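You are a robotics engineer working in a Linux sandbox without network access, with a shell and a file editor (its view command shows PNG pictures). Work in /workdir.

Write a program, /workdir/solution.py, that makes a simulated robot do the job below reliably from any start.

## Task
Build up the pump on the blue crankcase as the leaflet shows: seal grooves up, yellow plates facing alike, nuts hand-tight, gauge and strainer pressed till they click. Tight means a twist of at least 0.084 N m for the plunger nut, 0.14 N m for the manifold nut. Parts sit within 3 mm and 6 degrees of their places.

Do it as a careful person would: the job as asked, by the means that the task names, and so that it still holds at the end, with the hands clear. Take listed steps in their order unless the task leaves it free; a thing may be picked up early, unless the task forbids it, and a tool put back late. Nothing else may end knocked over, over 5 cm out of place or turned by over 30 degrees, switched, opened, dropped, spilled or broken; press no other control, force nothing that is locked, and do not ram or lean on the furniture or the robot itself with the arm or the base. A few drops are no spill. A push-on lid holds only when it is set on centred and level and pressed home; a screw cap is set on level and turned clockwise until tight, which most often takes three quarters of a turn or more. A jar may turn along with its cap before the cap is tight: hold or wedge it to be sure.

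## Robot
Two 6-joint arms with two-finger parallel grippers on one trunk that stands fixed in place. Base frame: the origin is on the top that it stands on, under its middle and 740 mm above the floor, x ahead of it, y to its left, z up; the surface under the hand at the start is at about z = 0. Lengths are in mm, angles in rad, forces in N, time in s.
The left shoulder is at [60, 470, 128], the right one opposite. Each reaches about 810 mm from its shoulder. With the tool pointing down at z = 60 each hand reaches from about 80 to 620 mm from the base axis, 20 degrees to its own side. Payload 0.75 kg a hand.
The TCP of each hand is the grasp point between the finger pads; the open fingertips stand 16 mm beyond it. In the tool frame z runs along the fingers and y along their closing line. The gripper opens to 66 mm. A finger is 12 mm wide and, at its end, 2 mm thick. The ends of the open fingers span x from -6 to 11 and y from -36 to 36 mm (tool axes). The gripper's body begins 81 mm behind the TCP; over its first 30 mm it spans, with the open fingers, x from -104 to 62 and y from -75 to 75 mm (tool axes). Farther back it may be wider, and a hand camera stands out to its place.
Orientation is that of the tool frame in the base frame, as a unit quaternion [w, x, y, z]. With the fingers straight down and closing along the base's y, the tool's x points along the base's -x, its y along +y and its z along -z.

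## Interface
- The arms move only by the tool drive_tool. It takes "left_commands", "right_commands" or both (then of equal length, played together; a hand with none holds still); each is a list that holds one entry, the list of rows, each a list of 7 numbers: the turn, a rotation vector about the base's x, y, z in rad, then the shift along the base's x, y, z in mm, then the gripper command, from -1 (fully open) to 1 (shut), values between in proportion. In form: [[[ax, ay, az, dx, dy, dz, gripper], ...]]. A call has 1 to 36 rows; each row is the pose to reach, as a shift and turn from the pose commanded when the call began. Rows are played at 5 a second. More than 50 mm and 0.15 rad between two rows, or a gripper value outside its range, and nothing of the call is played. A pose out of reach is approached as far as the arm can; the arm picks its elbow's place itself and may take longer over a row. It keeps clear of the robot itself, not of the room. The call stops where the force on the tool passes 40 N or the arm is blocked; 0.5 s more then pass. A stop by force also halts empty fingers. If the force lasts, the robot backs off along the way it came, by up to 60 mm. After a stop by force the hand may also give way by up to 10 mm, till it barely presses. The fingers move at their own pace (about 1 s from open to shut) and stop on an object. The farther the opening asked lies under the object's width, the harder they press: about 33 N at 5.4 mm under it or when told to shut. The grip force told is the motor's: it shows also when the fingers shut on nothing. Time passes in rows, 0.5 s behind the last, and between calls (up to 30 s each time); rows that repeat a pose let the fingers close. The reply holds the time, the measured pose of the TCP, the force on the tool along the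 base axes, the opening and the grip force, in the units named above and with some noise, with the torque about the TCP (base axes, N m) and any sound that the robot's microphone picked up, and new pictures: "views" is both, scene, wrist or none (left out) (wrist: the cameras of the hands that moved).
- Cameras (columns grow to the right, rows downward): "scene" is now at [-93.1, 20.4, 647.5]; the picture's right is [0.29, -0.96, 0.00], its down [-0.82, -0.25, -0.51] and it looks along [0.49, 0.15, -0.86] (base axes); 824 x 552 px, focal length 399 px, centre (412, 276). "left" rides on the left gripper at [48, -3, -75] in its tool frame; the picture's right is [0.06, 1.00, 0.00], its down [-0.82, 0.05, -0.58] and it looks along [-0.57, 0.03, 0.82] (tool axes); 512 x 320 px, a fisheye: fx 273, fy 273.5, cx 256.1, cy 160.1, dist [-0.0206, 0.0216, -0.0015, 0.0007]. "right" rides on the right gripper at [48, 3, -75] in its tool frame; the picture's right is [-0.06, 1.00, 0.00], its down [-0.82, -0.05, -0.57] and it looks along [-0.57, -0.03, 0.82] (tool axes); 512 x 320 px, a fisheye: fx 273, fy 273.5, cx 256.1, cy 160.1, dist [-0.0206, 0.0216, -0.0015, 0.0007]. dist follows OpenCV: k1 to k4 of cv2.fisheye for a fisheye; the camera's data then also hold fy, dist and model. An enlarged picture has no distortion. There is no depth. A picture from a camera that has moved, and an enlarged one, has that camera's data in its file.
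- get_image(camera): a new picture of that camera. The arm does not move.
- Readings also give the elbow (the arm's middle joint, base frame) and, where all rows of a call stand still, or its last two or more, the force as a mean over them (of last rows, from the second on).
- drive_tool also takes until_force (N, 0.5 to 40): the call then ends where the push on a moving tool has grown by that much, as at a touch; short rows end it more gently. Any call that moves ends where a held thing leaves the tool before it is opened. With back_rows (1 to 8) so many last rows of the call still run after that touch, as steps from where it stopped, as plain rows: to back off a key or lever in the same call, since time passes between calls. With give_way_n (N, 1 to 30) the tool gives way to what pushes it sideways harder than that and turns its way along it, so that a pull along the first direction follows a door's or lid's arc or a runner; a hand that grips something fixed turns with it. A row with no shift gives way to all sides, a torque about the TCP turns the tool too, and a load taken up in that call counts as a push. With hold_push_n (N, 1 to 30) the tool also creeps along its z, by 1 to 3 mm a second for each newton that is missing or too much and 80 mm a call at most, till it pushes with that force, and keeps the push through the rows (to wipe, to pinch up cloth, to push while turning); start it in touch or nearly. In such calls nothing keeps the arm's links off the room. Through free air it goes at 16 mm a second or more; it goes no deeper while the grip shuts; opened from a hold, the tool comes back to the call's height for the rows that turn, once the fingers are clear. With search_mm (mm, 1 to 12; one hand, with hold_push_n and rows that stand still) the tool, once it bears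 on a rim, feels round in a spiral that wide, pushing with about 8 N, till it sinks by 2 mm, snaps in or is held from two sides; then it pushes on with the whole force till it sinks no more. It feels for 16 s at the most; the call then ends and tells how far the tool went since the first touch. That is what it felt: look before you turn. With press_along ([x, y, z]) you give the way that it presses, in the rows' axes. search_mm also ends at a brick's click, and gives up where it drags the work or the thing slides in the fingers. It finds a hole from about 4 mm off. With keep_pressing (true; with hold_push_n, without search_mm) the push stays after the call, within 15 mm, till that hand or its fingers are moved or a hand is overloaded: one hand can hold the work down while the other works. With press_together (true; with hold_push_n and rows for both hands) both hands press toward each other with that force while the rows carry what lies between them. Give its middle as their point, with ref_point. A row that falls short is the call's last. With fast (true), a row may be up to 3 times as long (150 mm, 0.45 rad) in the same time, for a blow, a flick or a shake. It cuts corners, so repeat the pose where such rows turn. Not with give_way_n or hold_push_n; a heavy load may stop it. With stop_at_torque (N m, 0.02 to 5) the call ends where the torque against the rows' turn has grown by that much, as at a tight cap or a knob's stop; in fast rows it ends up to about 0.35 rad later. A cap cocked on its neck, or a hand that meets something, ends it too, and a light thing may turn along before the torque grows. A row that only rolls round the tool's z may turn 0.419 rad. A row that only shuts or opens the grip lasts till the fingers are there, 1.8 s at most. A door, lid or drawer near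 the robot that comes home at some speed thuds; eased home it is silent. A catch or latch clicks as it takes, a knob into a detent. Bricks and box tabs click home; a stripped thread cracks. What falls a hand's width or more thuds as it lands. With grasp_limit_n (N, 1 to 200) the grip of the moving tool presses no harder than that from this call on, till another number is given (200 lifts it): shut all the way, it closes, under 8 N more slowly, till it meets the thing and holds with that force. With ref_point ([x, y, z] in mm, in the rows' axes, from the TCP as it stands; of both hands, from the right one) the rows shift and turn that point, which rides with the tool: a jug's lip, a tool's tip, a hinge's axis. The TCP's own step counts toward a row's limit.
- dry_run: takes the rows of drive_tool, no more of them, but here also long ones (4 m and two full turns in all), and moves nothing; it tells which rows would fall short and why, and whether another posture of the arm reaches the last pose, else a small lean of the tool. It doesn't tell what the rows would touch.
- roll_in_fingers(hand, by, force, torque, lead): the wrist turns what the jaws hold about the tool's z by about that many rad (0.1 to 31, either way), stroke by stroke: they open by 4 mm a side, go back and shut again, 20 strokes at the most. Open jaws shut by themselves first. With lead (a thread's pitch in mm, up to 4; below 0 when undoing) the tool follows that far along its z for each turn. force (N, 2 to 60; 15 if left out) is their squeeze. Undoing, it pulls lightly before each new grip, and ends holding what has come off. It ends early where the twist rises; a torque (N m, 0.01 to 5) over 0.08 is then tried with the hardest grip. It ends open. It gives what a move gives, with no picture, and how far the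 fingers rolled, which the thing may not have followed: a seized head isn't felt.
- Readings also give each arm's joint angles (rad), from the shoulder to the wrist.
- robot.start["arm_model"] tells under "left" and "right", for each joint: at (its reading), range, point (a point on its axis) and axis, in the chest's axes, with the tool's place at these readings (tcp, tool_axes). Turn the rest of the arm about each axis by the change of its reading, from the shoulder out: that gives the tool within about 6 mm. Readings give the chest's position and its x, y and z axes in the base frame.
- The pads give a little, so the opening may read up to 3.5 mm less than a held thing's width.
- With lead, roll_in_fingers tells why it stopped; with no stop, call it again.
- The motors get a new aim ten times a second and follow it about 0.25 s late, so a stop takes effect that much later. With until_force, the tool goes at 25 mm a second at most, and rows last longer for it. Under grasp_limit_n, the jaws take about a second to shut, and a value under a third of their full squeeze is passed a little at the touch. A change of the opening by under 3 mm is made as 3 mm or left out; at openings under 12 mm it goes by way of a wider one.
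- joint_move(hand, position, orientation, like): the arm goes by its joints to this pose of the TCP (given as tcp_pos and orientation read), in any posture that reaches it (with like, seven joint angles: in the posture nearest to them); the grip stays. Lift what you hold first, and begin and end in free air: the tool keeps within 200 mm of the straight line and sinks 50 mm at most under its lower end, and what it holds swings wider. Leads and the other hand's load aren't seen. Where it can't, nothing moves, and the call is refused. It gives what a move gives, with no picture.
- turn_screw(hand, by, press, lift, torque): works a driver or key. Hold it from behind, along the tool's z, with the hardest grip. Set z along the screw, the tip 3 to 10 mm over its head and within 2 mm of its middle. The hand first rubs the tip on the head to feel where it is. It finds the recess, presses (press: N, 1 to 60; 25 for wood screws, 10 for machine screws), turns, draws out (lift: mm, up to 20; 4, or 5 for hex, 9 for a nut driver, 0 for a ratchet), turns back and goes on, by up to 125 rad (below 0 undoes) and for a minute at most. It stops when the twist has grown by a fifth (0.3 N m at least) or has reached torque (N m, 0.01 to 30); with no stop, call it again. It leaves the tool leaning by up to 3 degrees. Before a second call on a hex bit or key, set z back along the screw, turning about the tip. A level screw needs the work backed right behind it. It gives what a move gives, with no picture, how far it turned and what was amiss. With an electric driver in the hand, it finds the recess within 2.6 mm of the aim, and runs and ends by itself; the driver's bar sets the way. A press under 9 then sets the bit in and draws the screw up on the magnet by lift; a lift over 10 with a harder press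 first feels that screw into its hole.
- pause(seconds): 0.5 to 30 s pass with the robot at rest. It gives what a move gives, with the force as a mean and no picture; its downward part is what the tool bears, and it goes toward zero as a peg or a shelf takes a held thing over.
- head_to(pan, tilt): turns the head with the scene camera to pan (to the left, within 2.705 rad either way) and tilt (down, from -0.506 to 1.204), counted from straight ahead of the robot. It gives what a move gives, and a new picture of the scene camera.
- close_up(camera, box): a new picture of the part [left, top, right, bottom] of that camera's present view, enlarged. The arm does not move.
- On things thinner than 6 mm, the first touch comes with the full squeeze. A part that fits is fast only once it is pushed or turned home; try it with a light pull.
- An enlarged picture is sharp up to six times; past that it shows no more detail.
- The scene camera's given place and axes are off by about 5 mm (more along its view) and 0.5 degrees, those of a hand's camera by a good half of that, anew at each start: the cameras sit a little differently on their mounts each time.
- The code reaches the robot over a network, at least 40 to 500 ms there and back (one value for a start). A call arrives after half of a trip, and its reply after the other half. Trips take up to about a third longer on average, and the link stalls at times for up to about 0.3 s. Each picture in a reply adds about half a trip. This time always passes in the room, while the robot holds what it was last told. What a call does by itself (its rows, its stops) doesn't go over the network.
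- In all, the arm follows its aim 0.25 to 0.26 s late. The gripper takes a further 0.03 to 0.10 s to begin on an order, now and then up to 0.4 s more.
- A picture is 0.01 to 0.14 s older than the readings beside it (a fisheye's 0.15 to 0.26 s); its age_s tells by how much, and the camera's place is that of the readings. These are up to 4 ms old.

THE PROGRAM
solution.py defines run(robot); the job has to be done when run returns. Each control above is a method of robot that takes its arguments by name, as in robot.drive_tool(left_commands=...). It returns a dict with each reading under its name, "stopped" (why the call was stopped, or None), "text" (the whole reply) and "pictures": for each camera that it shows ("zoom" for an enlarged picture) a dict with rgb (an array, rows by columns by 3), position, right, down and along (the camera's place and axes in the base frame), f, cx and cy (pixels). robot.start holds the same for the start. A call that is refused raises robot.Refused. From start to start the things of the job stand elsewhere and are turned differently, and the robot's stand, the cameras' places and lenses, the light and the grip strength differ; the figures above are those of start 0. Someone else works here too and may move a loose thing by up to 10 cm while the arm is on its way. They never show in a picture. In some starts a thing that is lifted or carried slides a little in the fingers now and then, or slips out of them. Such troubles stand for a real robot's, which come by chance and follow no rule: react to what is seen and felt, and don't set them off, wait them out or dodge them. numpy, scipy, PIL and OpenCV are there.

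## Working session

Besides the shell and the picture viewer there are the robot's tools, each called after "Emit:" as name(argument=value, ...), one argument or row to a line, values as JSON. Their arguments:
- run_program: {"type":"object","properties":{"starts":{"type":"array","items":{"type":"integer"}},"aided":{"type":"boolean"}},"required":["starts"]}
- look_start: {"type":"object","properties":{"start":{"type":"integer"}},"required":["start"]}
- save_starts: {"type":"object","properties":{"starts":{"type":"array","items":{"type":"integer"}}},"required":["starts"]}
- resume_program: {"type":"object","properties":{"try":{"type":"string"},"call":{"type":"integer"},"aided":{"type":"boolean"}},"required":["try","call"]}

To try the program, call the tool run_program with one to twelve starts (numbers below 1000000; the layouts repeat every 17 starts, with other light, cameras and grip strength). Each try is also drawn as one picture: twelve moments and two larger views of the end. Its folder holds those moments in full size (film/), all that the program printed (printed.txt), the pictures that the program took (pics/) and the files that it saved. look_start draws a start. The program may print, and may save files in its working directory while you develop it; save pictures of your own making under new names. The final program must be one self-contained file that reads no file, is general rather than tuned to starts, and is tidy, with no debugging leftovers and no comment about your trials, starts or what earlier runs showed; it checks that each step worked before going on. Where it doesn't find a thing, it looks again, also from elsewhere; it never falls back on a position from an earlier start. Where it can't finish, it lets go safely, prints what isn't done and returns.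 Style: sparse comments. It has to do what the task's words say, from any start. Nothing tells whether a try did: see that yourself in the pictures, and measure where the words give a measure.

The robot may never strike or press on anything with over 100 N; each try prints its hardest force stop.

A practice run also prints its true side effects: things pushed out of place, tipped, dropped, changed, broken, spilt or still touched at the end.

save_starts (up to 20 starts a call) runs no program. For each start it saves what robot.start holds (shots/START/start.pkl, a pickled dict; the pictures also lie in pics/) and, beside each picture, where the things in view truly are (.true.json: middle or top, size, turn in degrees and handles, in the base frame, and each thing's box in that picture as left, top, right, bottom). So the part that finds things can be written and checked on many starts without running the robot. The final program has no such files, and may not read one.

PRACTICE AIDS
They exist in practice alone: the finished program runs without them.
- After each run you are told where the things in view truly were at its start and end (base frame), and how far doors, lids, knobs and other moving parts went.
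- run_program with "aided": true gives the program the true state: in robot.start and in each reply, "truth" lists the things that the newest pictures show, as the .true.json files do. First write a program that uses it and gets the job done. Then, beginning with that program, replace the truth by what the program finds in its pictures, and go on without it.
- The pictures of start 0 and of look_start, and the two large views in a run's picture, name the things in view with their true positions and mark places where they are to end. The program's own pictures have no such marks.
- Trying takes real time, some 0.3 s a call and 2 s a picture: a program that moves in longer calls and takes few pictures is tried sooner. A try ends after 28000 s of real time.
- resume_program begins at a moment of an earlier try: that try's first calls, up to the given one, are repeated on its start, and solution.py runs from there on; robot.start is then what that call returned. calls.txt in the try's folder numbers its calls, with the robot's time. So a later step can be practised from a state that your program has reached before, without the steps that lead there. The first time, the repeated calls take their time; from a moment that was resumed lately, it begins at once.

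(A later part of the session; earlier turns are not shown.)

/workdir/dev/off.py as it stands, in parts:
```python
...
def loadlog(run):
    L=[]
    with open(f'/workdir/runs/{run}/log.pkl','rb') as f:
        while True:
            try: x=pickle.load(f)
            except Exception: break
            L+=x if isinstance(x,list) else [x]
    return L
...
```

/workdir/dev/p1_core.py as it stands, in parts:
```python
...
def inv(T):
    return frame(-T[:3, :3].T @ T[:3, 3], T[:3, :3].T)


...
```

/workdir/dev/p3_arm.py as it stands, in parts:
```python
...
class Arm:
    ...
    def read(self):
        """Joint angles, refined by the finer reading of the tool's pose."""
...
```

```bash
cd /workdir; cat dev/p7_run.py dev/p8_main.py dev/dbg.py dev/mkdbg.sh dev/build.py
```

```text
# ---------------------------------------------------------------- fitting

PECKS = [(0, 0, 0)] * 2 + [(r * np.cos(a), r * np.sin(a), 0) for r in (1.0, 1.9) for a in r + np.arange(5) * 2.513]
PITCH, FACET = 1.25, np.pi / 3
NUT_GRIP = frame(3 * UP, facing(0)) @ frame(-vec(PAD_MIDDLE, 0, TIP))


class Fitter(Handler):
    """Fits a held part to the pump."""

    def take_aim(self, plan):
        """Brings the part over its seat, and sets its target by the pump as this hand's camera sees it."""
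        arm, kind, over = plan.arm, plan.kind, (plan.seat.way + 10) * UP
        aside, relief = 0 * UP, self.relief()
        if kind is MANIFOLD:
            aside = max((self.bench.pump[:3, 0] * x for x in (-80, 80, -50, 50)), key=lambda by: norm(by) / 20
                        + self.rate(arm, shifted(plan.goal, over + by), relief, kind.width, 0))
        self.bring(plan, over + aside)
        view = arm.look(carry(arm.tool(), (15, 0, 60)) - 0.8 * aside, 120)
        for corners in solids(kind.shape, view.tool @ plan.held):
            view.cover(corners)
        pump = self.sight_pump(arm, view, 8, learn=kind is not MANIFOLD)
        if pump is not None:
            plan.target = pump @ inv(self.bench.pump) @ plan.target
        if kind is MANIFOLD:
            arm.move(shifted(plan.goal, over), pace=12, rest=1)

    def place(self, plan):
        """Puts the held part on its rod or into its hole, as far as it goes with ease, and opens the fingers."""
        arm, kind, seat = plan.arm, plan.kind, plan.seat
        if kind.flats == 6:
            lowest, highest = self.roll_range(arm, plan.target, kind)
            first_turn = min(highest - lowest, np.pi)
            plan.target = plan.target @ frame(R=rot_z((lowest + highest + first_turn) / 2))
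        self.take_aim(plan)
        leeway = vec(0.7, 1.5, 0.01, 0.007) if kind is MANIFOLD else EXACT
        for peck in PECKS:
            goal, foot = shifted(plan.goal, peck), plan.held[:3, 3]
            arm.settle(shifted(goal, (seat.way + 2) * UP), foot, leeway)
            left = arm.lower(shifted(goal, (seat.way - seat.bite) * UP), foot, leeway)
            say("  peck", peck, left, arm.width, self.link.reply["time"])  #DBG
            self.check_grip(plan)
            if left < 1.5 and (kind.flats != 6 or self.start_thread(plan, first_turn)):
                break
            arm.move(shifted(goal, (seat.way + 4) * UP), pace=4, rest=1, free=False)
            self.in_hand(plan)
        else:
            raise Trouble(f"the {kind.name} does not go on")
        if kind.flats != 6:
            self.slide_home(plan, goal)
        self.release(plan)

    def slide_home(self, plan, goal):
        arm, foot, clicks = plan.arm, plan.held[:3, 3], self.link.clicks
        plan.rest = arm.tool() @ plan.held
        if plan.high > 10:
            arm.move(shifted(goal, 5 * UP), pace=4, free=False)
        arm.lower(shifted(goal, -2 * UP), foot, ROUGH)
        say("  home", -arm.miss(goal, foot)[2], arm.width, self.link.reply["time"])  #DBG
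        for force in {MANIFOLD: (10,), GAUGE: (14, 19), STRAINER: (14, 19)}.get(plan.kind, ()):
            if self.link.clicks == clicks and self.holds(plan):
                arm.press(force, foot)
                say("  pressed", -arm.miss(goal, foot)[2], arm.width)  #DBG
        plan.clicked = self.link.clicks > clicks
        plan.rest = arm.tool() @ plan.held

    def inspect(self, plan, most=8.0):
        """Whether the hand's camera finds the part on its rod or in its hole, up to most above its seat."""
        arm, kind, seat = plan.arm, plan.kind, plan.seat
        pose, shape = frame(plan.target[:3, 3], self.bench.pump[:3, :3]), kind.shape
        if not kind.flats:
            shape = Shape().join(shape).join(self.pump_shape(), (0, -seat.y, -seat.z), edges=False)
        view = arm.look(carry(pose, UP * (kind.height + most) / 2), 12 + 0.6 * kind.size + most / 2)
        arm.mask_fingers(view)
        starts = [T for high in np.arange(0, most, 2.5) for T in spun(shifted(pose, high * UP), SPINS[:4 if kind.flats == 6 else 1])]
        fit = view.best_fit(shape, starts, (0.4, 0.4, 3, 0.01, 0.01, 0.3 if kind.flats == 6 else 0.01))
        keep("seated", view, fit=fit.pose, share=fit.share, kind=kind.name, arm=arm.name, width=arm.width, seat=SEATS.index(seat), at=pose, filled=[SEATS.index(s) for s in self.filled])  #DBG
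        say("  seated", carry(inv(pose), fit.pose[:3, 3]), fit.share, fit.count)  #DBG
        if fit.share > 0.5:
            plan.rest = fit.pose
        return fit.share > 0.5

    def tamp(self, plan, force):
        """Presses the part down with the fingertips, and feels how high it then sits."""
        arm, seat = plan.arm, plan.seat
        top = carry(plan.target, UP * plan.kind.height)
        tip, R = vec(PAD_MIDDLE, 0, TIP), arm.tool()[:3, :3]
        goal = frame(top, turn_onto(R[:, 2], -UP) @ R) @ frame(-tip)
        if self.rate(arm, goal, self.relief(), seat.span, 20, top[2]) == -np.inf:
            goal = frame(top, R) @ frame(-tip)
            goal = shifted(goal, UP * (top[2] - lowest_tip(goal, seat.span)))
        hover = shifted(goal, (max(0, plan.high) + 5) * UP)
        arm.move(hover, pace=5, rest=1, free=False)
        arm.settle(hover, tip, vec(1.2, 2, 0.02, 0.05))
        arm.jaws(seat.span, 2)
        arm.lower(shifted(goal, -3 * UP), tip, NEAT * (1, 2, 0.7, 1))
        say("  before tamp", -arm.miss(goal, tip)[2], arm.width)  #DBG
        arm.press(force, tip)
        plan.rest = shifted(plan.target, -arm.miss(goal, tip)[2] * UP)
        say("  after tamp", plan.high, arm.width)  #DBG

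    def withdraw(self, plan):
        self.release(plan)
        self.rise(plan.arm, max(plan.seat.entry, top_of(plan.kind, plan.rest)) + 8)

    def press_home(self, plan):
        """Presses seals home, plugs till they click, and other parts if they are not seen to be down."""
        plug, clicks = plan.kind in (GAUGE, STRAINER), self.link.clicks
        if plan.kind not in (OIL_SEAL, WATER_SEAL):
            self.withdraw(plan)
            seen = self.inspect(plan)
            if plan.clicked if plug else seen and plan.high < 2.2:
                return
        for force in (10, 18, 25)[plug:]:
            self.tamp(plan, force)
            if self.link.clicks > clicks if plug else plan.high < 1.8:
                break
        felt = plan.high
        self.withdraw(plan)
        if min(felt, plan.high if self.inspect(plan) else felt) > 3:
            raise Trouble(f"the {plan.kind.name} does not go home")

    # Nuts.

    def roll_range(self, arm, nut, kind):
        """The widest range of angles through which the open hand can roll round a nut."""
        relief, posts, fingers = self.relief(), self.pump_shape(), finger_points(kind.width + 9, 1.5)
        angles = arm.sign * arm.joints(nut @ NUT_GRIP)[5] + np.arange(-2.7, 2.71, 0.06)
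        rooms = []
        for T in (pose @ NUT_GRIP for pose in spun(nut, angles)):
            clear = arm.reaches(T) and relief.room(arm, T, kind.width + 9, floor=STUD_TOP + 4) > 3
            rooms.append(posts.clearance(carry(inv(self.bench.pump) @ shifted(T, -2.5 * UP), fingers)) if clear else -1)
        for least in (2.5, 1.5, 0):
            runs = [list(run) for free, run in itertools.groupby(range(len(angles)), lambda k: rooms[k] > least) if free]
            widest = max(runs, key=lambda run: len(run) - 0.05 * abs(np.mean(run) - len(angles) / 2), default=[])
            if len(widest) > 23:
                return angles[widest[0]], angles[widest[-1]]
        raise Trouble(f"there is no room to turn the {kind.name}")

    def roll_path(self, arm, nut, grip, first, last, step):
        angles = np.linspace(first, last, int(abs(last - first) / step) + 2)[1:]
        return [arm.joints(pose @ grip) for pose in spun(nut, angles)]

    def start_thread(self, plan, angle):
        """Gives the nut its first turn, and tries with a light pull whether the thread has taken."""
        arm, foot = plan.arm, plan.held[:3, 3]
        nut, lead = shifted(plan.target, (plan.seat.way - plan.seat.bite - 0.5) * UP), arm.strain(3, foot)
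        arm.play(arm.spaced([q + lead for q in self.roll_path(arm, nut, inv(plan.held), 0, -angle, 0.12)]))
        self.check_grip(plan)
        low, slack = arm.tool(), arm.q.copy()
        arm.play(arm.spaced([slack] + [slack + arm.strain(-force, foot) for force in (1, 2, 3, 4, 4)]))
        risen = arm.tool()[2, 3] - low[2, 3]
        say("  first turn", angle, "at", (low @ plan.held)[2, 3] - nut[2, 3], "pull", risen, arm.width, arm.reading("wrist_force"))  #DBG
        if risen > 4:
            return False
        plan.rest = frame(carry(low, foot), rot_z(yaw_of(low @ plan.held)))
        return True

    def turn_nut(self, arm, nut, first, last, feel):
        """Grips the nut and turns it. With feel, it ends where the nut forces the fingers apart. Returns how it ended."""
        if not feel:
            aims = [arm.aim] + arm.spaced(self.roll_path(arm, nut, NUT_GRIP, first, last, 0.12))
            return last, arm.play(aims, [1.0] * len(aims))
        arm.jaws(0)
        narrowest, angle = arm.width, first
        for ahead in np.linspace(first, last, int((first - last) / 0.38) + 2)[1:]:
            stopped, angle = arm.play(arm.spaced(self.roll_path(arm, nut, NUT_GRIP, angle, ahead, 0.1))), ahead
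            say("      feel", round(angle, 2), arm.reading("wrist_torque")[2], arm.width, arm.reading("gripper_force"), stopped and stopped[-50:-37])  #DBG
            if stopped or arm.width > narrowest + 0.5:
                return angle, stopped or SLIPPED
            narrowest = min(narrowest, arm.width)
        return angle, None

    def screw_down(self, plan):
        """Turns the nut till it forces the fingers apart thrice running, which takes about twice the twist asked for."""
        arm, kind, home = plan.arm, plan.kind, plan.target
        lowest, highest = self.roll_range(arm, home, kind)
        span = FACET * np.clip((highest - lowest) // FACET, 1, 3)
        end = max(lowest, (lowest + highest - span) / 2)
        left, flats, foot = plan.high, yaw_of(inv(home) @ plan.rest), inv(NUT_GRIP)[:3, 3]
        slips, since = 0, np.inf
        say("  range", lowest, highest, "left", left)  #DBG
        for stroke in range(70):
            first = flats + FACET * np.floor((min(highest, end + span + FACET / 2) + 1e-6 - flats) / FACET)
            nut, now = shifted(home, max(0, left) * UP), arm.sign * (arm.joints(home @ NUT_GRIP)[5] - arm.q[5])
            above = shifted(nut, UP * max(0, -arm.miss(nut @ NUT_GRIP, foot)[2] - 2))
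            arm.follow(self.roll_path(arm, above, NUT_GRIP, now, first, 0.125), 1, True, kind.width + 9.5)
            arm.settle(nut @ frame(R=rot_z(first)) @ NUT_GRIP, foot, vec(1.6, 1.4, 0.03, 0.08))
            if stroke % 4 == 1 and left > 1 and self.inspect(plan, plan.seat.way):
                left = plan.high - 1
            feel = slips or left < 0.4 + PITCH * (first - end) / (2 * np.pi)
            last, stopped = self.turn_nut(arm, nut, first, max(lowest, min(end, first - 1.2)) if feel else end, feel)
            left, since = left - PITCH * (first - last) / (2 * np.pi), since + first - last
            say("  stroke", stroke, round(first, 2), round(last, 2), "left", round(left, 2), stopped and stopped[-13:], arm.width, arm.miss(nut @ frame(R=rot_z(last)) @ NUT_GRIP, foot)[:3], self.link.reply["time"])  #DBG
            if stopped and SLIPPED not in stopped or arm.width < 0.75 * kind.width and not stopped:
                raise Trouble(f"the {kind.name} could not be turned")
            if stopped:
                slips, since = slips * (since < 1.8) + 1, 0
            slips *= since < 1.8
            flats = last + (0.25 if stopped else FACET / 2 * (arm.width > 0.945 * kind.width + 0.9))
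            if slips == 3:
                return
        raise Trouble(f"the {kind.name} does not come tight")

    def tighten(self, plan):
        for _ in range(3):
            self.screw_down(plan)
            self.withdraw(plan)
            if not self.inspect(plan, plan.seat.way):
                raise Trouble(f"the {plan.kind.name} is not on its thread")
            if plan.high < 1.8:
                return
        if plan.high > 3:
            raise Trouble(f"the {plan.kind.name} does not go home")


# ---------------------------------------------------------------- the job

MOST_STEPS, MOST_SETBACKS = 60, 12


class Assembly(Fitter):
    """Takes the leaflet's steps in their order, and mends what goes wrong on the way."""

    def __init__(self, robot):
        super().__init__(robot)
        self.surveyed = False
        self.under_way = None
        self.lost_near = None

    def free_hand(self, plan):
        """After a setback: a part still held goes back to where it came from, and the hand rises clear."""
        arm, seat = plan.arm, plan.seat
        plan.part.failed.append((arm, plan.lean))
        hand = carry(arm.tool(), TIP * UP)
        at_seat = seat is not None and norm((hand - plan.target[:3, 3])[:2]) < 12 and hand[2] > DECK - 10
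        holding = plan.rest is None and self.holds(plan)
        if not holding:
            self.release(plan)
        self.rise(arm, max(hand[2] + 10, (seat.entry + 10 if at_seat else 10) + plan.kind.height))
        if holding:
            plan.target, plan.seat = plan.source, None
            self.set_down(plan)
        elif not (at_seat and self.inspect(plan, seat.way + 3)) and (plan.rest is None or plan.kind.flats == 6):
            plan.rest, self.lost_near = None, hand * (1, 1, 0)
        if plan.rest is None:
            self.under_way = None

    def step(self):
        if not self.surveyed:
            self.survey()
            self.surveyed = True
        if self.under_way:
            self.free_hand(self.under_way)
        kind = self.empty[0].kind
        if self.under_way is None:
            if self.lacking(kind, 0) > 0 and (self.lost_near is not None or all(part.kind is not kind for part in self.parts)):
                self.search(kind, self.bench.pump[:3, 3] if self.lost_near is None else self.lost_near)
            self.lost_near = None
            self.under_way = self.choose(kind)
            self.pick(self.under_way)
            (self.place if self.under_way.seat else self.set_down)(self.under_way)
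        plan = self.under_way
        if plan.seat:
            (self.tighten if kind.flats == 6 else self.press_home)(plan)
            self.empty.remove(plan.seat)
            self.filled.append(plan.seat)
            say("DONE", kind.name, plan.seat.y, "high", plan.high, "t", self.link.reply["time"], clock())  #DBG
        self.under_way = None

    def build(self):
        """Returns why the pump could not be finished, or None."""
        setbacks = 0
        for _ in range(MOST_STEPS):
            try:
                self.step()
            except Trouble as trouble:
                say("TROUBLE", trouble, self.link.reply["time"], clock())  #DBG
                setbacks += 1
                if setbacks > MOST_SETBACKS:
                    return str(trouble)
            if not self.empty:
                return None
        return "it took too many steps"

    def leave(self):
        """Puts down what is still held, and takes the hands clear."""
        steps = [lambda: self.under_way and self.free_hand(self.under_way)]
        for step in steps + [lambda arm=arm: self.park(arm) for arm in self.arms]:
            try:
                step()
            except Trouble as trouble:
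                print(f"While leaving off: {trouble}.")


def run(robot):
    job = Assembly(robot)
    reason = job.build()
    job.leave()
    if reason:
        print(f"Not done ({reason}):", ", ".join(seat.kind.name for seat in job.empty))


import pickle, time, os, re, traceback
np.set_printoptions(precision=2, suppress=True, linewidth=200)
T0=time.time(); LIMIT=float(@LIMIT@)
MODES=@MODES@
def clock(): return '[wall %d cpu %d]'%(time.time()-T0,time.process_time())
def say(*a):
    with open('say.txt','a') as f: print(*[round(float(x),3) if isinstance(x,(float,np.floating)) else x for x in a],file=f)
NKEPT=[0]
def keep(tag,view,**kw):
    with open('log.pkl','ab') as f: pickle.dump(dict(tag=tag,jpg=cv2.imencode('.jpg',view.rgb,[1,95])[1],f=view.f,centre=view.centre,pose=view.pose,q=getattr(view,'q',None),tool=getattr(view,'tool',None),**kw),f)
    if tag not in('note',): say('      #%d %s'%(NKEPT[0],tag))
    NKEPT[0]+=1
def probe_nut(job,plan,left):
    if not PROBE[0]: return
    rest=plan.rest
    ok=job.inspect(plan,plan.seat.way); say('  PROBE left',left,'seen',plan.high if ok else None); plan.rest=rest
PROBE=[False]
class Counting:
    def __init__(s,robot): s._r=robot; s.start=robot.start; s.n=0
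    def __getattr__(s,k):
        if k.startswith('__'): raise AttributeError(k)
        f=getattr(s._r,k)
        if k=='Refused': return f
        def g(**kw):
            if time.time()-T0>LIMIT: say('WALL CLOCK GUARD'); raise SystemExit('wall clock guard')
            s.n+=1; r=f(**kw)
            if r.get('stopped'): say('  STOPPED',s.n,k,r['stopped'])
            odd=[l for l in r.get('text','').split('\n') if l.strip() and not l.startswith(('time','left_','right_','chest','head','left joints','right joints','stopped','stops so far'))]
            if odd and k not in('close_up','get_image','head_to'): say('  TEXT',s.n,k,odd)
            return r
        return g
_survey=Assembly.survey
def survey(self):
    _survey(self)
    m=re.search(r'start(\d+)',os.getcwd()); mode=MODES.get(int(m.group(1))) if m else None
    say('cwd',os.getcwd(),'mode',mode)
    if mode: self.empty=[SEATS[k] for k in mode]; PROBE[0]=True
Assembly.survey=survey
_note=Assembly.note
def note(self,view,kinds,tumbled):
    others=[p for p in self.parts if not any(s.kind is p.kind for s in self.empty)]
    _note(self,view,kinds,tumbled); self.parts+=[p for p in others if p not in self.parts]
if MODES: Assembly.note=note
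_run=run
def run(robot):
    r=Counting(robot)
    try: _run(r)
    except SystemExit: pass
    except Exception: say(traceback.format_exc()); print(traceback.format_exc()[-1500:])
    import resource; say('END calls',r.n,clock(),'MB',resource.getrusage(0).ru_maxrss//1024)
    print(''.join(l for l in open('say.txt') if l.startswith(('TROUBLE','END','WALL')))[-900:])
#!/bin/bash
# usage: dev/mkdbg.sh LIMIT 'MODES' [extra files]
cd /workdir; L=$1; M=$2; shift; shift
sed -e "s/@LIMIT@/$L/" -e "s/@MODES@/$M/" dev/dbg.py > tmp/dbg_now.py
python dev/build.py tmp/dbg_now.py "$@"
import sys,re
# usage: build.py [final] [extra files...]
args=sys.argv[1:]; final='final' in args; extra=[a for a in args if a!='final']
parts=['dev/p1_core.py','dev/p2_parts.py','dev/p3_arm.py']
import os
for f in ('dev/p4_bench.py','dev/p4b_spot.py','dev/p5_job.py','dev/p6_handle.py','dev/p7_run.py','dev/p8_main.py'):
    if os.path.exists(f): parts.append(f)
src=''.join(open(f).read() for f in parts+extra)
if final: src=''.join(l for l in src.splitlines(True) if not l.rstrip().endswith('#DBG'))
compile(src,'solution.py','exec')
open('solution.py','w').write(src); print(len(src.splitlines()),'lines')
```

```bash
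cd /workdir; cat dev/p4_bench.py dev/p4b_spot.py dev/off.py; cat tmp/t5.py; cat tmp/ed.py; cat tmp/s.sh
```

```text
# ---------------------------------------------------------------- the bench

def robot_shape():
    shape = Shape().post(56, 0, 66)
    for x in (0, -20, -40, -60, -80):
        shape.post(32, 0, 400, (x, 0))
    for y in (-470, 470):
        shape.post(112, 0, 24, (60, y)).post(72, 0, 170, (60, y)).block((-150, y - 55, 0), (0, y + 55, 80))
    return shape


class Relief:
    """The height of what stands on each cell of the table."""
    LOW, SIZE, CELL, LAYER, CEILING = vec(-160, -800), (470, 800), 2.0, 4.0, 244.0

    def __init__(self, heights):
        self.heights, self.distances = heights, {}

    @classmethod
    def cells(cls, points):
        return np.round((points[..., :2] - cls.LOW) / cls.CELL).astype(np.int32)

    def plus(self, things):
        """With these shapes, each at its pose, standing on it too."""
        heights = self.heights.copy()
        for corners in sorted((c for shape, pose in things for c in solids(shape, pose)), key=lambda c: c[:, 2].max()):
            cv2.fillConvexPoly(heights, cv2.convexHull(self.cells(corners)), float(corners[:, 2].max()))
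        return Relief(np.maximum(heights, self.heights))

    def clearance(self, points):
        """The least level distance from these points to anything that stands higher than they are."""
        if points[:, 2].min() < 0:
            return -100.0
        columns, rows = np.clip(self.cells(points), 0, np.array(self.SIZE) - 1).T
        layers = np.clip(points[:, 2] / self.LAYER, 0, self.CEILING / self.LAYER).astype(int)
        least = np.inf
        for layer in np.unique(layers):
            if layer not in self.distances:
                free = (self.heights <= layer * self.LAYER).astype(np.uint8)
                level = cv2.distanceTransform(free, cv2.DIST_L2, 5) - cv2.distanceTransform(1 - free, cv2.DIST_L2, 3)
                self.distances[layer] = np.clip(level * self.CELL - 1, -100, 100).astype(np.int8)
            chosen = layers == layer
            least = min(least, self.distances[layer][rows[chosen], columns[chosen]].min())
        return float(least)

    def room(self, arm, T, width, headroom=0.0, load=None, floor=0.0):
        """The clearance of the hand, the forearm and the load at this pose; the fingers may come down to floor."""
        fingers = finger_points(width) if load is None else np.vstack([finger_points(width), load])
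        q = arm.joints(T)
        back = -rot_z(arm.sign * q[0]) @ rot_y(q[1] + q[2])[:, 2]
        forearm = carry(T, (0, 0, -HAND)) + np.arange(0, 150, 15)[:, None] * back - 35 * UP
        fingers = np.maximum(carry(T, fingers) - headroom * UP, (-np.inf, -np.inf, floor + self.LAYER if floor else 0))
        return self.clearance(np.vstack([fingers, np.vstack([carry(T, HAND_POINTS) - 6 * UP, forearm]) - headroom * UP]))


def lean_back(heights, first):
    """From this column on, what hides a long stretch of the table is a leaflet, and leans back."""
    depth = np.zeros_like(heights)
    for column in range(first, heights.shape[1]):
        depth[:, column] = (depth[:, column - 1] + Relief.CELL) * (heights[:, column] > 0)
    stretch = depth.copy()
    for column in range(heights.shape[1] - 2, first - 1, -1):
        stretch[:, column] = np.maximum(depth[:, column], stretch[:, column + 1] * (depth[:, column] > 0))
    return np.where(stretch > 120, np.minimum(heights, 4 + 1.8 * depth), heights)


def plate_first(view, pose):
    """The crankcase's pose, turned round if the side that should bear the yellow plate is plain blue."""
    plate = carry(pose, [(-42, y, z) for y in range(-18, 19, 3) for z in (34, 38, 42)])
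    yellow = pick_up(view.tints(), view.project(plate))[:, 1]
    return pose @ frame(R=rot_z(np.pi)) if np.mean(yellow > 0.05) < 0.1 and np.mean(yellow < -0.3) > 0.2 else pose


class Bench:
    """What the head camera knows of the table, in a frame in which the crankcase stands level at z = 0."""

    def __init__(self, link):
        self.link = link
        self.correction = np.eye(4)
        self.wide = self.pump = None

    def overview(self):
        picture = self.link.ask("get_image", camera="scene")["pictures"]["scene"]
        self.wide = View(picture, self.correction @ picture_pose(picture))
        return self.wide

    def zoom(self, point, scale):
        """An enlarged head picture round the point, with about this many pixels to the mm."""
        size = vec(*self.wide.rgb.shape[1::-1])
        half = size / 2 * np.clip(self.wide.f / (scale * norm(point - self.wide.eye)), 1 / 6, 1)
        middle = np.clip(self.wide.project(point), half, size - half)
        box = [int(v) for v in np.r_[middle - half, middle + half]]
        picture = self.link.ask("close_up", camera="scene", box=box)["pictures"]["zoom"]
        return View(picture, self.correction @ picture_pose(picture))

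    def find_crankcase(self):
        for pan in (0.12, 0.6, -0.4):
            self.link.call("head_to", pan=pan, tilt=1.0)
            view, shape = self.overview(), crankcase_shape()
            blue = view.from_above(blueness(view.image), (100, -500), (110, 250), 40, 4) > 0.02
            blue = cv2.blur(blue.astype(np.float32), (12, 40))
            row, column = np.unravel_index(blue.argmax(), blue.shape)
            guess = vec(130 + 4 * column, -500 + 4 * row, 0)
            view, spread = self.zoom(guess + 60 * UP, 2.2), (8, 8, 5, 0.007, 0.007, 0.1)
            for yaws in (np.arange(-0.2, 0.21, 0.1), np.arange(-1.6, 1.6, 0.08)):
                fits = [view.fit(shape, view.search(shape, frame(guess, rot_z(yaw)), 60), spread, reaches=(12, 8, 5, 3, 2))
                        for yaw in yaws]
                best = max(fits, key=lambda fit: fit.count)
                if best.share > 0.55:
                    return self.level(view, plate_first(view, best.pose))
        raise Trouble("the crankcase was not found")

    def level(self, view, pose):
        self.correction = frame(view.eye, turn_onto(pose[:3, 2], UP)) @ frame(-view.eye)
        self.correction = shifted(self.correction, -UP * (self.correction @ pose)[2, 3])
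        self.pump = self.correction @ pose
        self.overview()

    def map_strangers(self, things):
        """A relief of all but these things and their shadows: each cell as high as the head camera's outlines allow."""
        view = self.overview()
        table = np.zeros_like(view.open)
        corners = carry(self.pump, [(x, y, 0) for x in (-220, 200) for y in (-280, 280)])
        cv2.fillConvexPoly(table, cv2.convexHull(view.project(corners).astype(np.int32)), 1)
        taken = np.uint8(unlike_wood(view.tints(table)))
        _, labels, boxes, _ = cv2.connectedComponentsWithStats(1 - cv2.morphologyEx(taken, cv2.MORPH_CLOSE, np.ones((3, 3))))
        taken = ((labels == 0) | (boxes[labels, 4] < 60)).astype(np.uint8)
        for shape, pose in things:
            for corners in solids(shape, pose):
                view.cover(corners, margin=2)
        taken *= view.open > 0
        standing, heights = 1, 0
        for z in np.arange(0, Relief.CEILING - 4, 4.0):
            standing = standing & view.from_above(taken, Relief.LOW, Relief.SIZE, z, Relief.CELL)
            heights = heights + np.float32(4) * standing
        known = cv2.dilate(Relief(0 * heights).plus(things).heights, cv2.getStructuringElement(cv2.MORPH_ELLIPSE, (11, 11)))
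        return Relief(lean_back(heights, Relief.cells(self.pump[:3, 3])[0] + 50) * (known == 0))


# ---------------------------------------------------------------- finding parts

LEAST_TINGE = dict(black=0.25, white=0.2, brass=0.5, green=0.4, steel=0.33, blue=0.35)


def colour_mask(tints, colour):
    red, yellow, bright = np.moveaxis(tints, -1, 0)
    if colour == "green":
        return (red < -0.2) & (yellow > -0.33)
    if colour == "black":
        return (bright < -0.36) & (red > -0.22) & (red < 0.03) & (yellow < 0) & (yellow > -0.4)
    if colour == "white":
        return (yellow < -0.075) & (yellow > -0.33) & (bright > -0.12)
    if colour == "steel":
        return (yellow < -0.06) & (yellow > -0.36) & (red > -0.2)
    if colour == "brass":
        return ((yellow > 0.06) & (red < 0.12)) | (bright > 0.2)
    if colour == "blue":
        return (yellow < -0.38) & (red < -0.14)
    return (red > 0.1) & (yellow < 0.06)


def spots(view, mask, z, radius, least):
    """The places at the height z where the mask fills a patch of this radius and leaves its surround free."""
    low, cell = vec(-120, -700), 2.0
    flat = view.from_above(mask * view.open, low, (420, 720), z, cell)
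    sides = [2 * int(half / cell) + 1 for half in (0.88 * radius, radius + 3, radius + 9)]
    patch, inner, outer = (cv2.boxFilter(flat, -1, (side, side), normalize=False) for side in sides)
    merit = cv2.GaussianBlur(patch / sides[0] ** 2 - 1.5 * (outer - inner) / (sides[2] ** 2 - sides[1] ** 2), (0, 0), 1)
    rows, columns = np.nonzero((merit > least) & (merit == cv2.dilate(merit, np.ones((11, 11)))))
    return [np.r_[low + cell * vec(columns[k], rows[k]), z] for k in np.argsort(-merit[rows, columns])]


def colour_match(view, mask, clutter, part):
    """0 where the part's outline is in view, has its colour and is ringed by bare wood; else less."""
    scale = view.f / norm(part.middle - view.eye)
    hulls = [cv2.convexHull(np.clip(view.project(corners), -2000, 3000).astype(np.int32))
             for corners in solids(part.kind.shape, part.pose)]
    low, high = np.vstack(hulls).min((0, 1)) - int(6 * scale), np.vstack(hulls).max((0, 1)) + int(6 * scale)
    outside = np.ones((high - low)[::-1], np.uint8)
    for hull in hulls:
        cv2.fillConvexPoly(outside, hull - low, 0)
    away = cv2.distanceTransform(outside, cv2.DIST_L2, 3) / scale
    seen, mask, clutter = (cv2.warpAffine(layer, np.c_[np.eye(2), -low], outside.shape[::-1]) > 0
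                           for layer in (view.open, mask, clutter))
    body, band = (away == 0) & seen, (away > 2) & (away < 6) & seen
    if not body.any() or not band.any():
        return -1.0
    lack, unseen = LEAST_TINGE[part.kind.colour] - mask[body].mean(), 0.9 - body.sum() / (away == 0).sum()
    return -2 * max(0, lack) - 0.6 * max(0, unseen) - 0.5 * mask[band].mean() - 0.35 * clutter[band].mean()


def lying_poses(kind, spot, count=12):
    centred = frame(UP * kind.width / 2, LYING) @ frame(-UP * kind.height / 2)
    return [frame(spot * (1, 1, 0), rot_z(2 * np.pi * k / count)) @ centred for k in range(count)]


def table_spread(pose):
    up = np.abs(pose[2, :3])
    return np.r_[3 - 2.2 * up, 0.003 + 0.2 * up]


def manifold_guesses(view, tints):
    """For each red spot, the manifold's pose that lays its other port on the bluest place."""
    port, guesses = Shape().ring(9.5, MANIFOLD.height, (0, 21), 16).points, []
    for spot in spots(view, np.float32(colour_mask(tints, "red")), MANIFOLD.height, 12, 0.2):
        poses = [pose @ frame((0, 21, 0)) for pose in spun(frame(spot * (1, 1, 0)), np.arange(0, 2 * np.pi, 0.04))]
        yellow = pick_up(tints, view.project([carry(pose, port) for pose in poses]))[..., 1].mean(1)
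        if yellow.min() < -0.24:
            guesses.append([poses[yellow.argmin()]])
    return guesses


def spot_parts(view, kind, tints, posture, wanted):
    """Parts of this kind that the picture may show at wanted places, each with its merit."""
    mask, clutter, found = np.float32(colour_mask(tints, kind.colour)), np.float32(unlike_wood(tints)), []
    if kind is MANIFOLD:
        guesses = manifold_guesses(view, tints)
    elif posture:
        top, least = kind.height * (0.7 if kind.flats else 0.95), 0.6 * LEAST_TINGE[kind.colour] + 0.2 * (kind.colour == "white")
        guesses = [spun(frame(spot * (1, 1, 0)), (0, 0.35, 0.7) if kind.flats else (0,))
                   for spot in spots(view, mask, top, kind.width / 2, least)]
    else:
        guesses = [lying_poses(kind, spot) for spot in spots(view, mask, 0.7 * kind.width, 0.45 * kind.size, 0.15)]
    for poses in [poses for poses in guesses if wanted(poses[0][:3, 3])][:12]:
        if max(colour_match(view, mask, clutter, Part(kind, pose)) for pose in poses[:3]) < -0.75:
            continue
        fits = [view.fit(kind.shape, view.search(kind.shape, pose, 7, UP), table_spread(pose), reaches=(4, 3, 2))
                for pose in poses]
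        fit = max(fits, key=lambda fit: fit.count)
        found.append(Part(kind, fit.pose, fit.share + colour_match(view, mask, clutter, Part(kind, fit.pose))))
    return found
# offline helpers: exec this to get the solution's namespace
import os,pickle,json,glob,sys,time
for _f in ('p1_core','p2_parts','p3_arm','p4_bench','p4b_spot','p5_job','p6_handle','p7_run','p8_main'):
    if os.path.exists(f'/workdir/dev/{_f}.py'): exec(compile(open(f'/workdir/dev/{_f}.py').read(),_f,'exec'))
def say(*a): pass
def keep(*a,**k): pass
def clock(): return ''
def probe_nut(*a): pass
np.set_printoptions(precision=2,suppress=True,linewidth=200)
def draw(view,items,k=1,text=None):
    im=cv2.resize(view.rgb[:,:,::-1],None,fx=k,fy=k,interpolation=cv2.INTER_CUBIC)
    for shape,pose,col in items:
        _,uv,_=view.trace(shape,pose)
        if not len(uv): continue
        for p,s in zip(uv,view.shows(uv)):
            if np.abs(p).max()<5000: cv2.circle(im,(int((p[0]+.5)*k*16-8),int((p[1]+.5)*k*16-8)),12,col if s else (128,128,128),-1,cv2.LINE_AA,4)
    if text: cv2.putText(im,text,(3,14),0,.5,(0,255,255),1)
    return im
def sheet(ims,cols,H=None,out='/workdir/tmp/o.png'):
    H=H or ims[0].shape[0]
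    ims=[cv2.resize(i,(int(i.shape[1]*H/i.shape[0]),H),interpolation=cv2.INTER_AREA) for i in ims]
    rows=[np.hstack(ims[k:k+cols]) for k in range(0,len(ims),cols)]; W=max(r.shape[1] for r in rows)
    cv2.imwrite(out,np.vstack([np.pad(r,((0,0),(0,W-r.shape[1]),(0,0))) for r in rows]))
def loadpic(f):
    p=json.load(open(f+'.json')); p['rgb']=cv2.imread(f+'.png')[:,:,::-1].copy(); return p
def loadlog(run):
    L=[]
    with open(f'/workdir/runs/{run}/log.pkl','rb') as f:
        while True:
            try: x=pickle.load(f)
            except Exception: break
            L+=x if isinstance(x,list) else [x]
    return L
def view_of(l):
    v=View(dict(rgb=cv2.imdecode(l['jpg'],1),f=l['f'],cx=l['centre'][0]+.5,cy=l['centre'][1]+.5),l['pose']); v.q,v.tool=l['q'],l['tool']; return v
class FakeRobot:
    def __init__(s,start=0): s.start=pickle.load(open(f'/workdir/shots/{start}/start.pkl','rb'))
def truth(s): return json.load(open(f'/workdir/shots/{s%17}/pics/000_scene.true.json'))['things']
def all_edges(shape,eye):
    h=shape.hides; shape.hides=lambda p,e,slack=.25: np.zeros(len(p),bool)
    P,T=shape.edges(eye); del shape.hides
    return P,T,~shape.hides(P,eye)
def bundle(make,G,items,free,rounds=(8,5,3,2,2),spread=(10,10,10,.1,.1,.1),quiet=False):
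    """items: list of [view,pose,(prior)]; refines the named entries of G"""
    G=dict(G); S=np.diag(1/np.array(spread,float)**2)
    for reach in rounds:
        base=make(G); vs=[make({**G,k:G[k]+1e-4}) for k in free]; A=np.eye(len(free))*.3; b=np.zeros(len(free)); shares=[]
        for it in items:
            view=it[0]; prior=it[2] if len(it)>2 else None
            f=view.fit(base,it[1],spread,prior=prior,reaches=(reach,)); it[1]=f.pose; shares.append(f.share)
            tc=inv(view.pose)@f.pose; eye=inv(tc)[:3,3]; P,T,seen=all_edges(base,eye); loc=carry(tc,P); uv=view.pixels(loc)
            al=view.pixels(carry(tc,P+.01*T))-uv; al/=np.linalg.norm(al,axis=1,keepdims=True)+1e-12; n=np.c_[-al[:,1],al[:,0]]
            off,st=view.nearest_edges(uv,n,reach); w=st*seen*view.shows(uv)/(1+(off/max(.6,reach/2.5))**2)
            pull=(np.c_[n,-(n*loc[:,:2]).sum(1)/loc[:,2]]*view.f/loc[:,2:])@tc[:3,:3]; Jp=np.c_[pull,np.cross(P,pull)]
            Jg=np.array([((lambda Q: Q-P if len(Q)==len(P) else 0*P)(all_edges(v,eye)[0])*pull).sum(1)/1e-4 for v in vs]).T
            Hpp=Jp.T@(Jp*w[:,None])+S; Hpg=Jp.T@(Jg*w[:,None]); K=np.linalg.solve(Hpp,Hpg).T
            gp=Jp.T@(w*off)+(S@nudge_of(inv(f.pose)@prior) if prior is not None else 0)
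            A+=Jg.T@(Jg*w[:,None])-K@Hpg; b+=Jg.T@(w*off)-K@gp
        d=np.linalg.solve(A,b)
        for k,x in zip(free,d): G[k]+=x
    if not quiet: print('share %.3f'%np.mean(shares),{k:(round(float(G[k]),2),round(float(s),2)) for k,s in zip(free,np.sqrt(np.diag(np.linalg.inv(A))))})
    return G
def load_ck(path):
    G=globals()
    class U(pickle.Unpickler):
        def persistent_load(s,i): return G[i[1:]] if i[0]=='C' else [k for k in G.values() if isinstance(k,Kind) and k.name==i[1:]][0]
    return U(open('/workdir/runs/'+path,'rb')).load()[1]
def state_at(run,idx,L=None):
    """An Assembly as it stood at log entry idx (parts that were seen by a hand since the last map are dropped)."""
    L=L or loadlog(run); s=int(run.split('start')[1])%17; job=Assembly(FakeRobot(s)); K={k.name:k for k in KINDS}
    w=max(i for i in range(idx+1) if L[i]['tag']=='wide'); W=L[w]
    job.bench.pump=W['pump']; job.bench.wide=view_of(W); job.strangers=Relief(np.float32(W['heights']))
    for a,e in zip(job.arms,W['errors']): a.errors=e
    job.parts=[Part(K[n],p,m) for n,p,m in W['parts']]; filled=list(W['filled']); last=None
    for l in L[w:idx+1]:
        if l['tag']=='see': last=l
        if l['tag']=='held' and last is not None:
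            job.parts=[p for p in job.parts if norm(p.pose[:3,3]-last['fit'][:3,3])>15]; last=None
        if l['tag']=='seated' and l['seat'] not in filled: filled.append(l['seat'])
    job.filled=[SEATS[k] for k in filled]; job.empty=[x for x in SEATS if x not in job.filled]
    for a in job.arms: a.q=a.joints(frame(a.shoulder+(200,0,172),facing(0))); a.aim=a.q.copy(); job.parked.add(a)
    if L[idx].get('arm'):
        a=job.arms[L[idx]['arm']=='right']; a.q=L[idx]['q']; a.aim=a.q.copy(); a.width=L[idx]['width']; job.parked.discard(a)
    return job
exec(open('/workdir/dev/off.py').read())
import re
def find_again(view, part, radius):
    kind, pose = part.kind, part.level_pose()
    up = np.abs(pose[2, :3]); spread=np.r_[3 - up, 0.003 + 0.2 * up]
    turns = {0: (0,), 2: (0, 0.04, -0.04), 6: (0, 0.26, -0.26, 0.52)}[kind.flats] if part.posture else (0, 0.1, -0.1, 0.2, -0.2)
    fit = view.locate(kind.shape, pose, radius, spread, turns, 0.8, UP)
    if fit.share > 0.8: return fit,fit
    offsets = [(x, y, 0) for x in (-3, 0, 3) for y in (-3, 0, 3)]
    starts = [frame(T[:3, 3] + by, rot_z(angle) @ T[:3, :3]) for T in (pose, fit.pose) for by in offsets for angle in turns[:3]]
    return fit,max(fit, view.best_fit(kind.shape, starts, spread), key=lambda fit: fit.count)
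K={k.name:k for k in KINDS}; res={}; ims=[]
for s in (0,4,7,8,9,10,11,12,13,14,15,16):
    L=loadlog(f'032_start{s}'); txt=open(f'runs/032_start{s}/say.txt').read()
    for m in re.finditer(r'#(\d+) see\n.*moved \[(.*?)\]',txt):
        i=int(m[1]); l=L[i]; mv=np.array(m[2].split(),float)
        if l['share']<.1 or l['share']>.8 or (s in(0,7) and 'pump' in l['kind']): continue
        v=view_of(l); Link(FakeRobot(s)).arms[l['arm']=='right'].mask_fingers(v,l['width'])
        t=time.time(); a,b=find_again(v,Part(K[l['kind']],shifted(l['fit'],-mv)),6 if L[i-1]['tag']=='see' else 22)
        d=b.pose[:3,3]-a.pose[:3,3]; res.setdefault(l['kind'],[]).append((a.share,b.share,norm(d[:2]),abs(d[2]),time.time()-t))
        if norm(d[:2])>1.2: print(s,i,l['kind'],'%.2f %.2f'%(a.share,b.share),d); ims.append(draw(v,[(K[l['kind']].shape,a.pose,(0,0,255)),(K[l['kind']].shape,b.pose,(0,255,0))],1,'%d %d'%(s,i)))
for k,r in res.items(): r=np.array(r); print(k,len(r),r.mean(0),r.min(0)[:2])
sheet(ims[:15],5,240)
def sub(f,a,b,n=1):
    f={'1':'dev/p1_core.py','2':'dev/p2_parts.py','3':'dev/p3_arm.py','4':'dev/p4_bench.py','4b':'dev/p4b_spot.py','8':'dev/p8_main.py','5':'dev/p5_job.py','6':'dev/p6_handle.py','7':'dev/p7_run.py'}.get(f,f)
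    s=open(f).read(); assert a in s,(f,a); open(f,'w').write(s.replace(a,b) if n==0 else s.replace(a,b,n))
def between(f,a,b,new):
    f={'1':'dev/p1_core.py','2':'dev/p2_parts.py','3':'dev/p3_arm.py','4':'dev/p4_bench.py','4b':'dev/p4b_spot.py','8':'dev/p8_main.py','5':'dev/p5_job.py','6':'dev/p6_handle.py','7':'dev/p7_run.py'}.get(f,f)
    s=open(f).read(); i=s.index(a); j=s.index(b,i) if b else len(s); open(f,'w').write(s[:i]+new+s[j:])
#!/bin/bash
cut -c1-${W:-190} /workdir/runs/$1/say.txt | grep -v '^ *#' | grep -v "    lower" | grep -v "    settled" | grep -v "      feel" | sed 's/np.float64//g; s/; the commanded pose is now the measured one//; s/(the readings are from after the stop)//'
```

```bash
cd /workdir; cat tmp/feel.py; grep -h -B14 -A1 "stroke" runs/032_start11/say.txt | grep -v settled | grep -A22 -m1 "feel" | cut -c1-150 | head -40; python - <<'E'
exec(open('/workdir/dev/off.py').read())
import collections
S=collections.defaultdict(list)
for s in (0,4,7,8,9,10,11,12,13,14,15,16):
    for l in loadlog(f'032_start{s}'):
        if l['tag']=='seated': S[l['kind']].append((l['share'],(inv(l['at'])@l['fit'])[2,3]))
for k,v in S.items():
    v=np.array(v); print(k,len(v),np.percentile(v[:,0],[0,5,25,50,100]),np.percentile(v[:,1],[0,5,50,95,100]))
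E
```

```text
import sys,re
for r in sys.argv[1:]:
    print('==',r)
    cur=[];out=[]
    for l in open(f'/workdir/runs/{r}/say.txt'):
        if l.startswith('PLAN') and 'nut' in l: out=[];cur=[];head=l.split('lean')[0].strip()
        m=re.match(r'\s+feel (\S+) (\S+) (\S+) (\S+) (.*)',l)
        if m: cur.append((float(m[2]),float(m[3]),float(m[4]),m[5]!='None'))
        if l.startswith('  stroke') and cur:
            out.append(' '.join('%d'%round(100*c[0]) for c in cur[-3:])+'/%.1f>%.1f'%(cur[0][1],cur[-1][1])+('*' if 'left the' in l else '')); g=cur[0][2]; cur=[]
        if l.startswith('DONE') and 'nut' in l: print(head[5:18],head.split()[-1],'g%.0f'%g,' | '.join(out[-6:]),l.split('high')[1].split()[0])
      feel -0.61 0.1 12.3 24.6 None
      feel -0.91 0.1 12.3 24.7 None
      feel -1.21 0.08 12.3 24.6 None
      feel -1.51 0.08 12.3 24.3 None
  stroke 32 -0.31 -1.51 left 0.32 None 12.3 [-1.14 -0.88  0.93] 742.7
      feel -0.77 0.09 12.3 24.6 None
      feel -1.07 0.11 12.3 24.4 None
      feel -1.37 0.05 12.3 24.1 None
      feel -1.67 0.1 12.3 24.9 None
  stroke 33 -0.47 -1.67 left 0.08 None 12.3 [-0.62 -0.49  1.03] 752.9
      feel -0.97 0.2 12.3 23.6 None
      feel -1.32 0.31 13.1 26.8 None
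  stroke 34 -0.62 -1.32 left -0.06 left the tool 13.1 [-1.25 -2.03  1.48] 760.2
      feel -0.36 0.27 13.5 27.6 None
  stroke 35 -0.03 -0.36 left -0.12 left the tool 13.5 [ 0.18 -0.91  0.21] 767.6
      feel -0.42 0.24 13.7 28.7 None
  stroke 36 -0.11 -0.42 left -0.19 left the tool 13.7 [-0.1  -0.52 -0.94] 772.1
      #70 seated
--
  see plunger nut [412.77 226.27  -0.44] moved [ 0.35 -0.62 -1.38] 0.765
  shut 12.3 22.8 [ 0.84  0.04 -0.15] 790.2
      #73 held
  held [ 3.88 -0.03 16.92] change [-0.18 -0.05  1.81  0.08  0.98 -0.03] 0.925 12.3
oil seal 36 [0.49 0.56 0.7  0.78 0.92] [-2.09 -1.98 -1.26  0.36  1.88]
ceramic plunger 36 [0.62 0.67 0.73 0.76 0.98] [-0.54 -0.25  0.3   0.95  1.12]
plunger nut 234 [0.75 0.78 0.81 0.83 0.89] [-0.72  0.77  4.65  7.89  8.82]
seal housing 36 [0.63 0.84 0.88 0.9  0.97] [-0.88 -0.35  0.29  0.79  1.46]
water seal 35 [0.25 0.54 0.69 0.79 0.88] [-1.21 -0.53  0.95  2.18  9.04]
pump manifold 36 [0.16 0.19 0.23 0.57 0.98] [ 0.2   0.28 12.42 23.17 24.22]
manifold nut 47 [0.68 0.71 0.75 0.78 0.89] [-0.87 -0.31  3.93  7.04  7.58]
strainer 8 [0.28 0.37 0.54 0.57 0.63] [-2.61 -1.87  0.92  2.47  2.63]
gauge 7 [0.84 0.84 0.85 0.86 0.93] [-0.53 -0.5  -0.07  0.26  0.35]
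```

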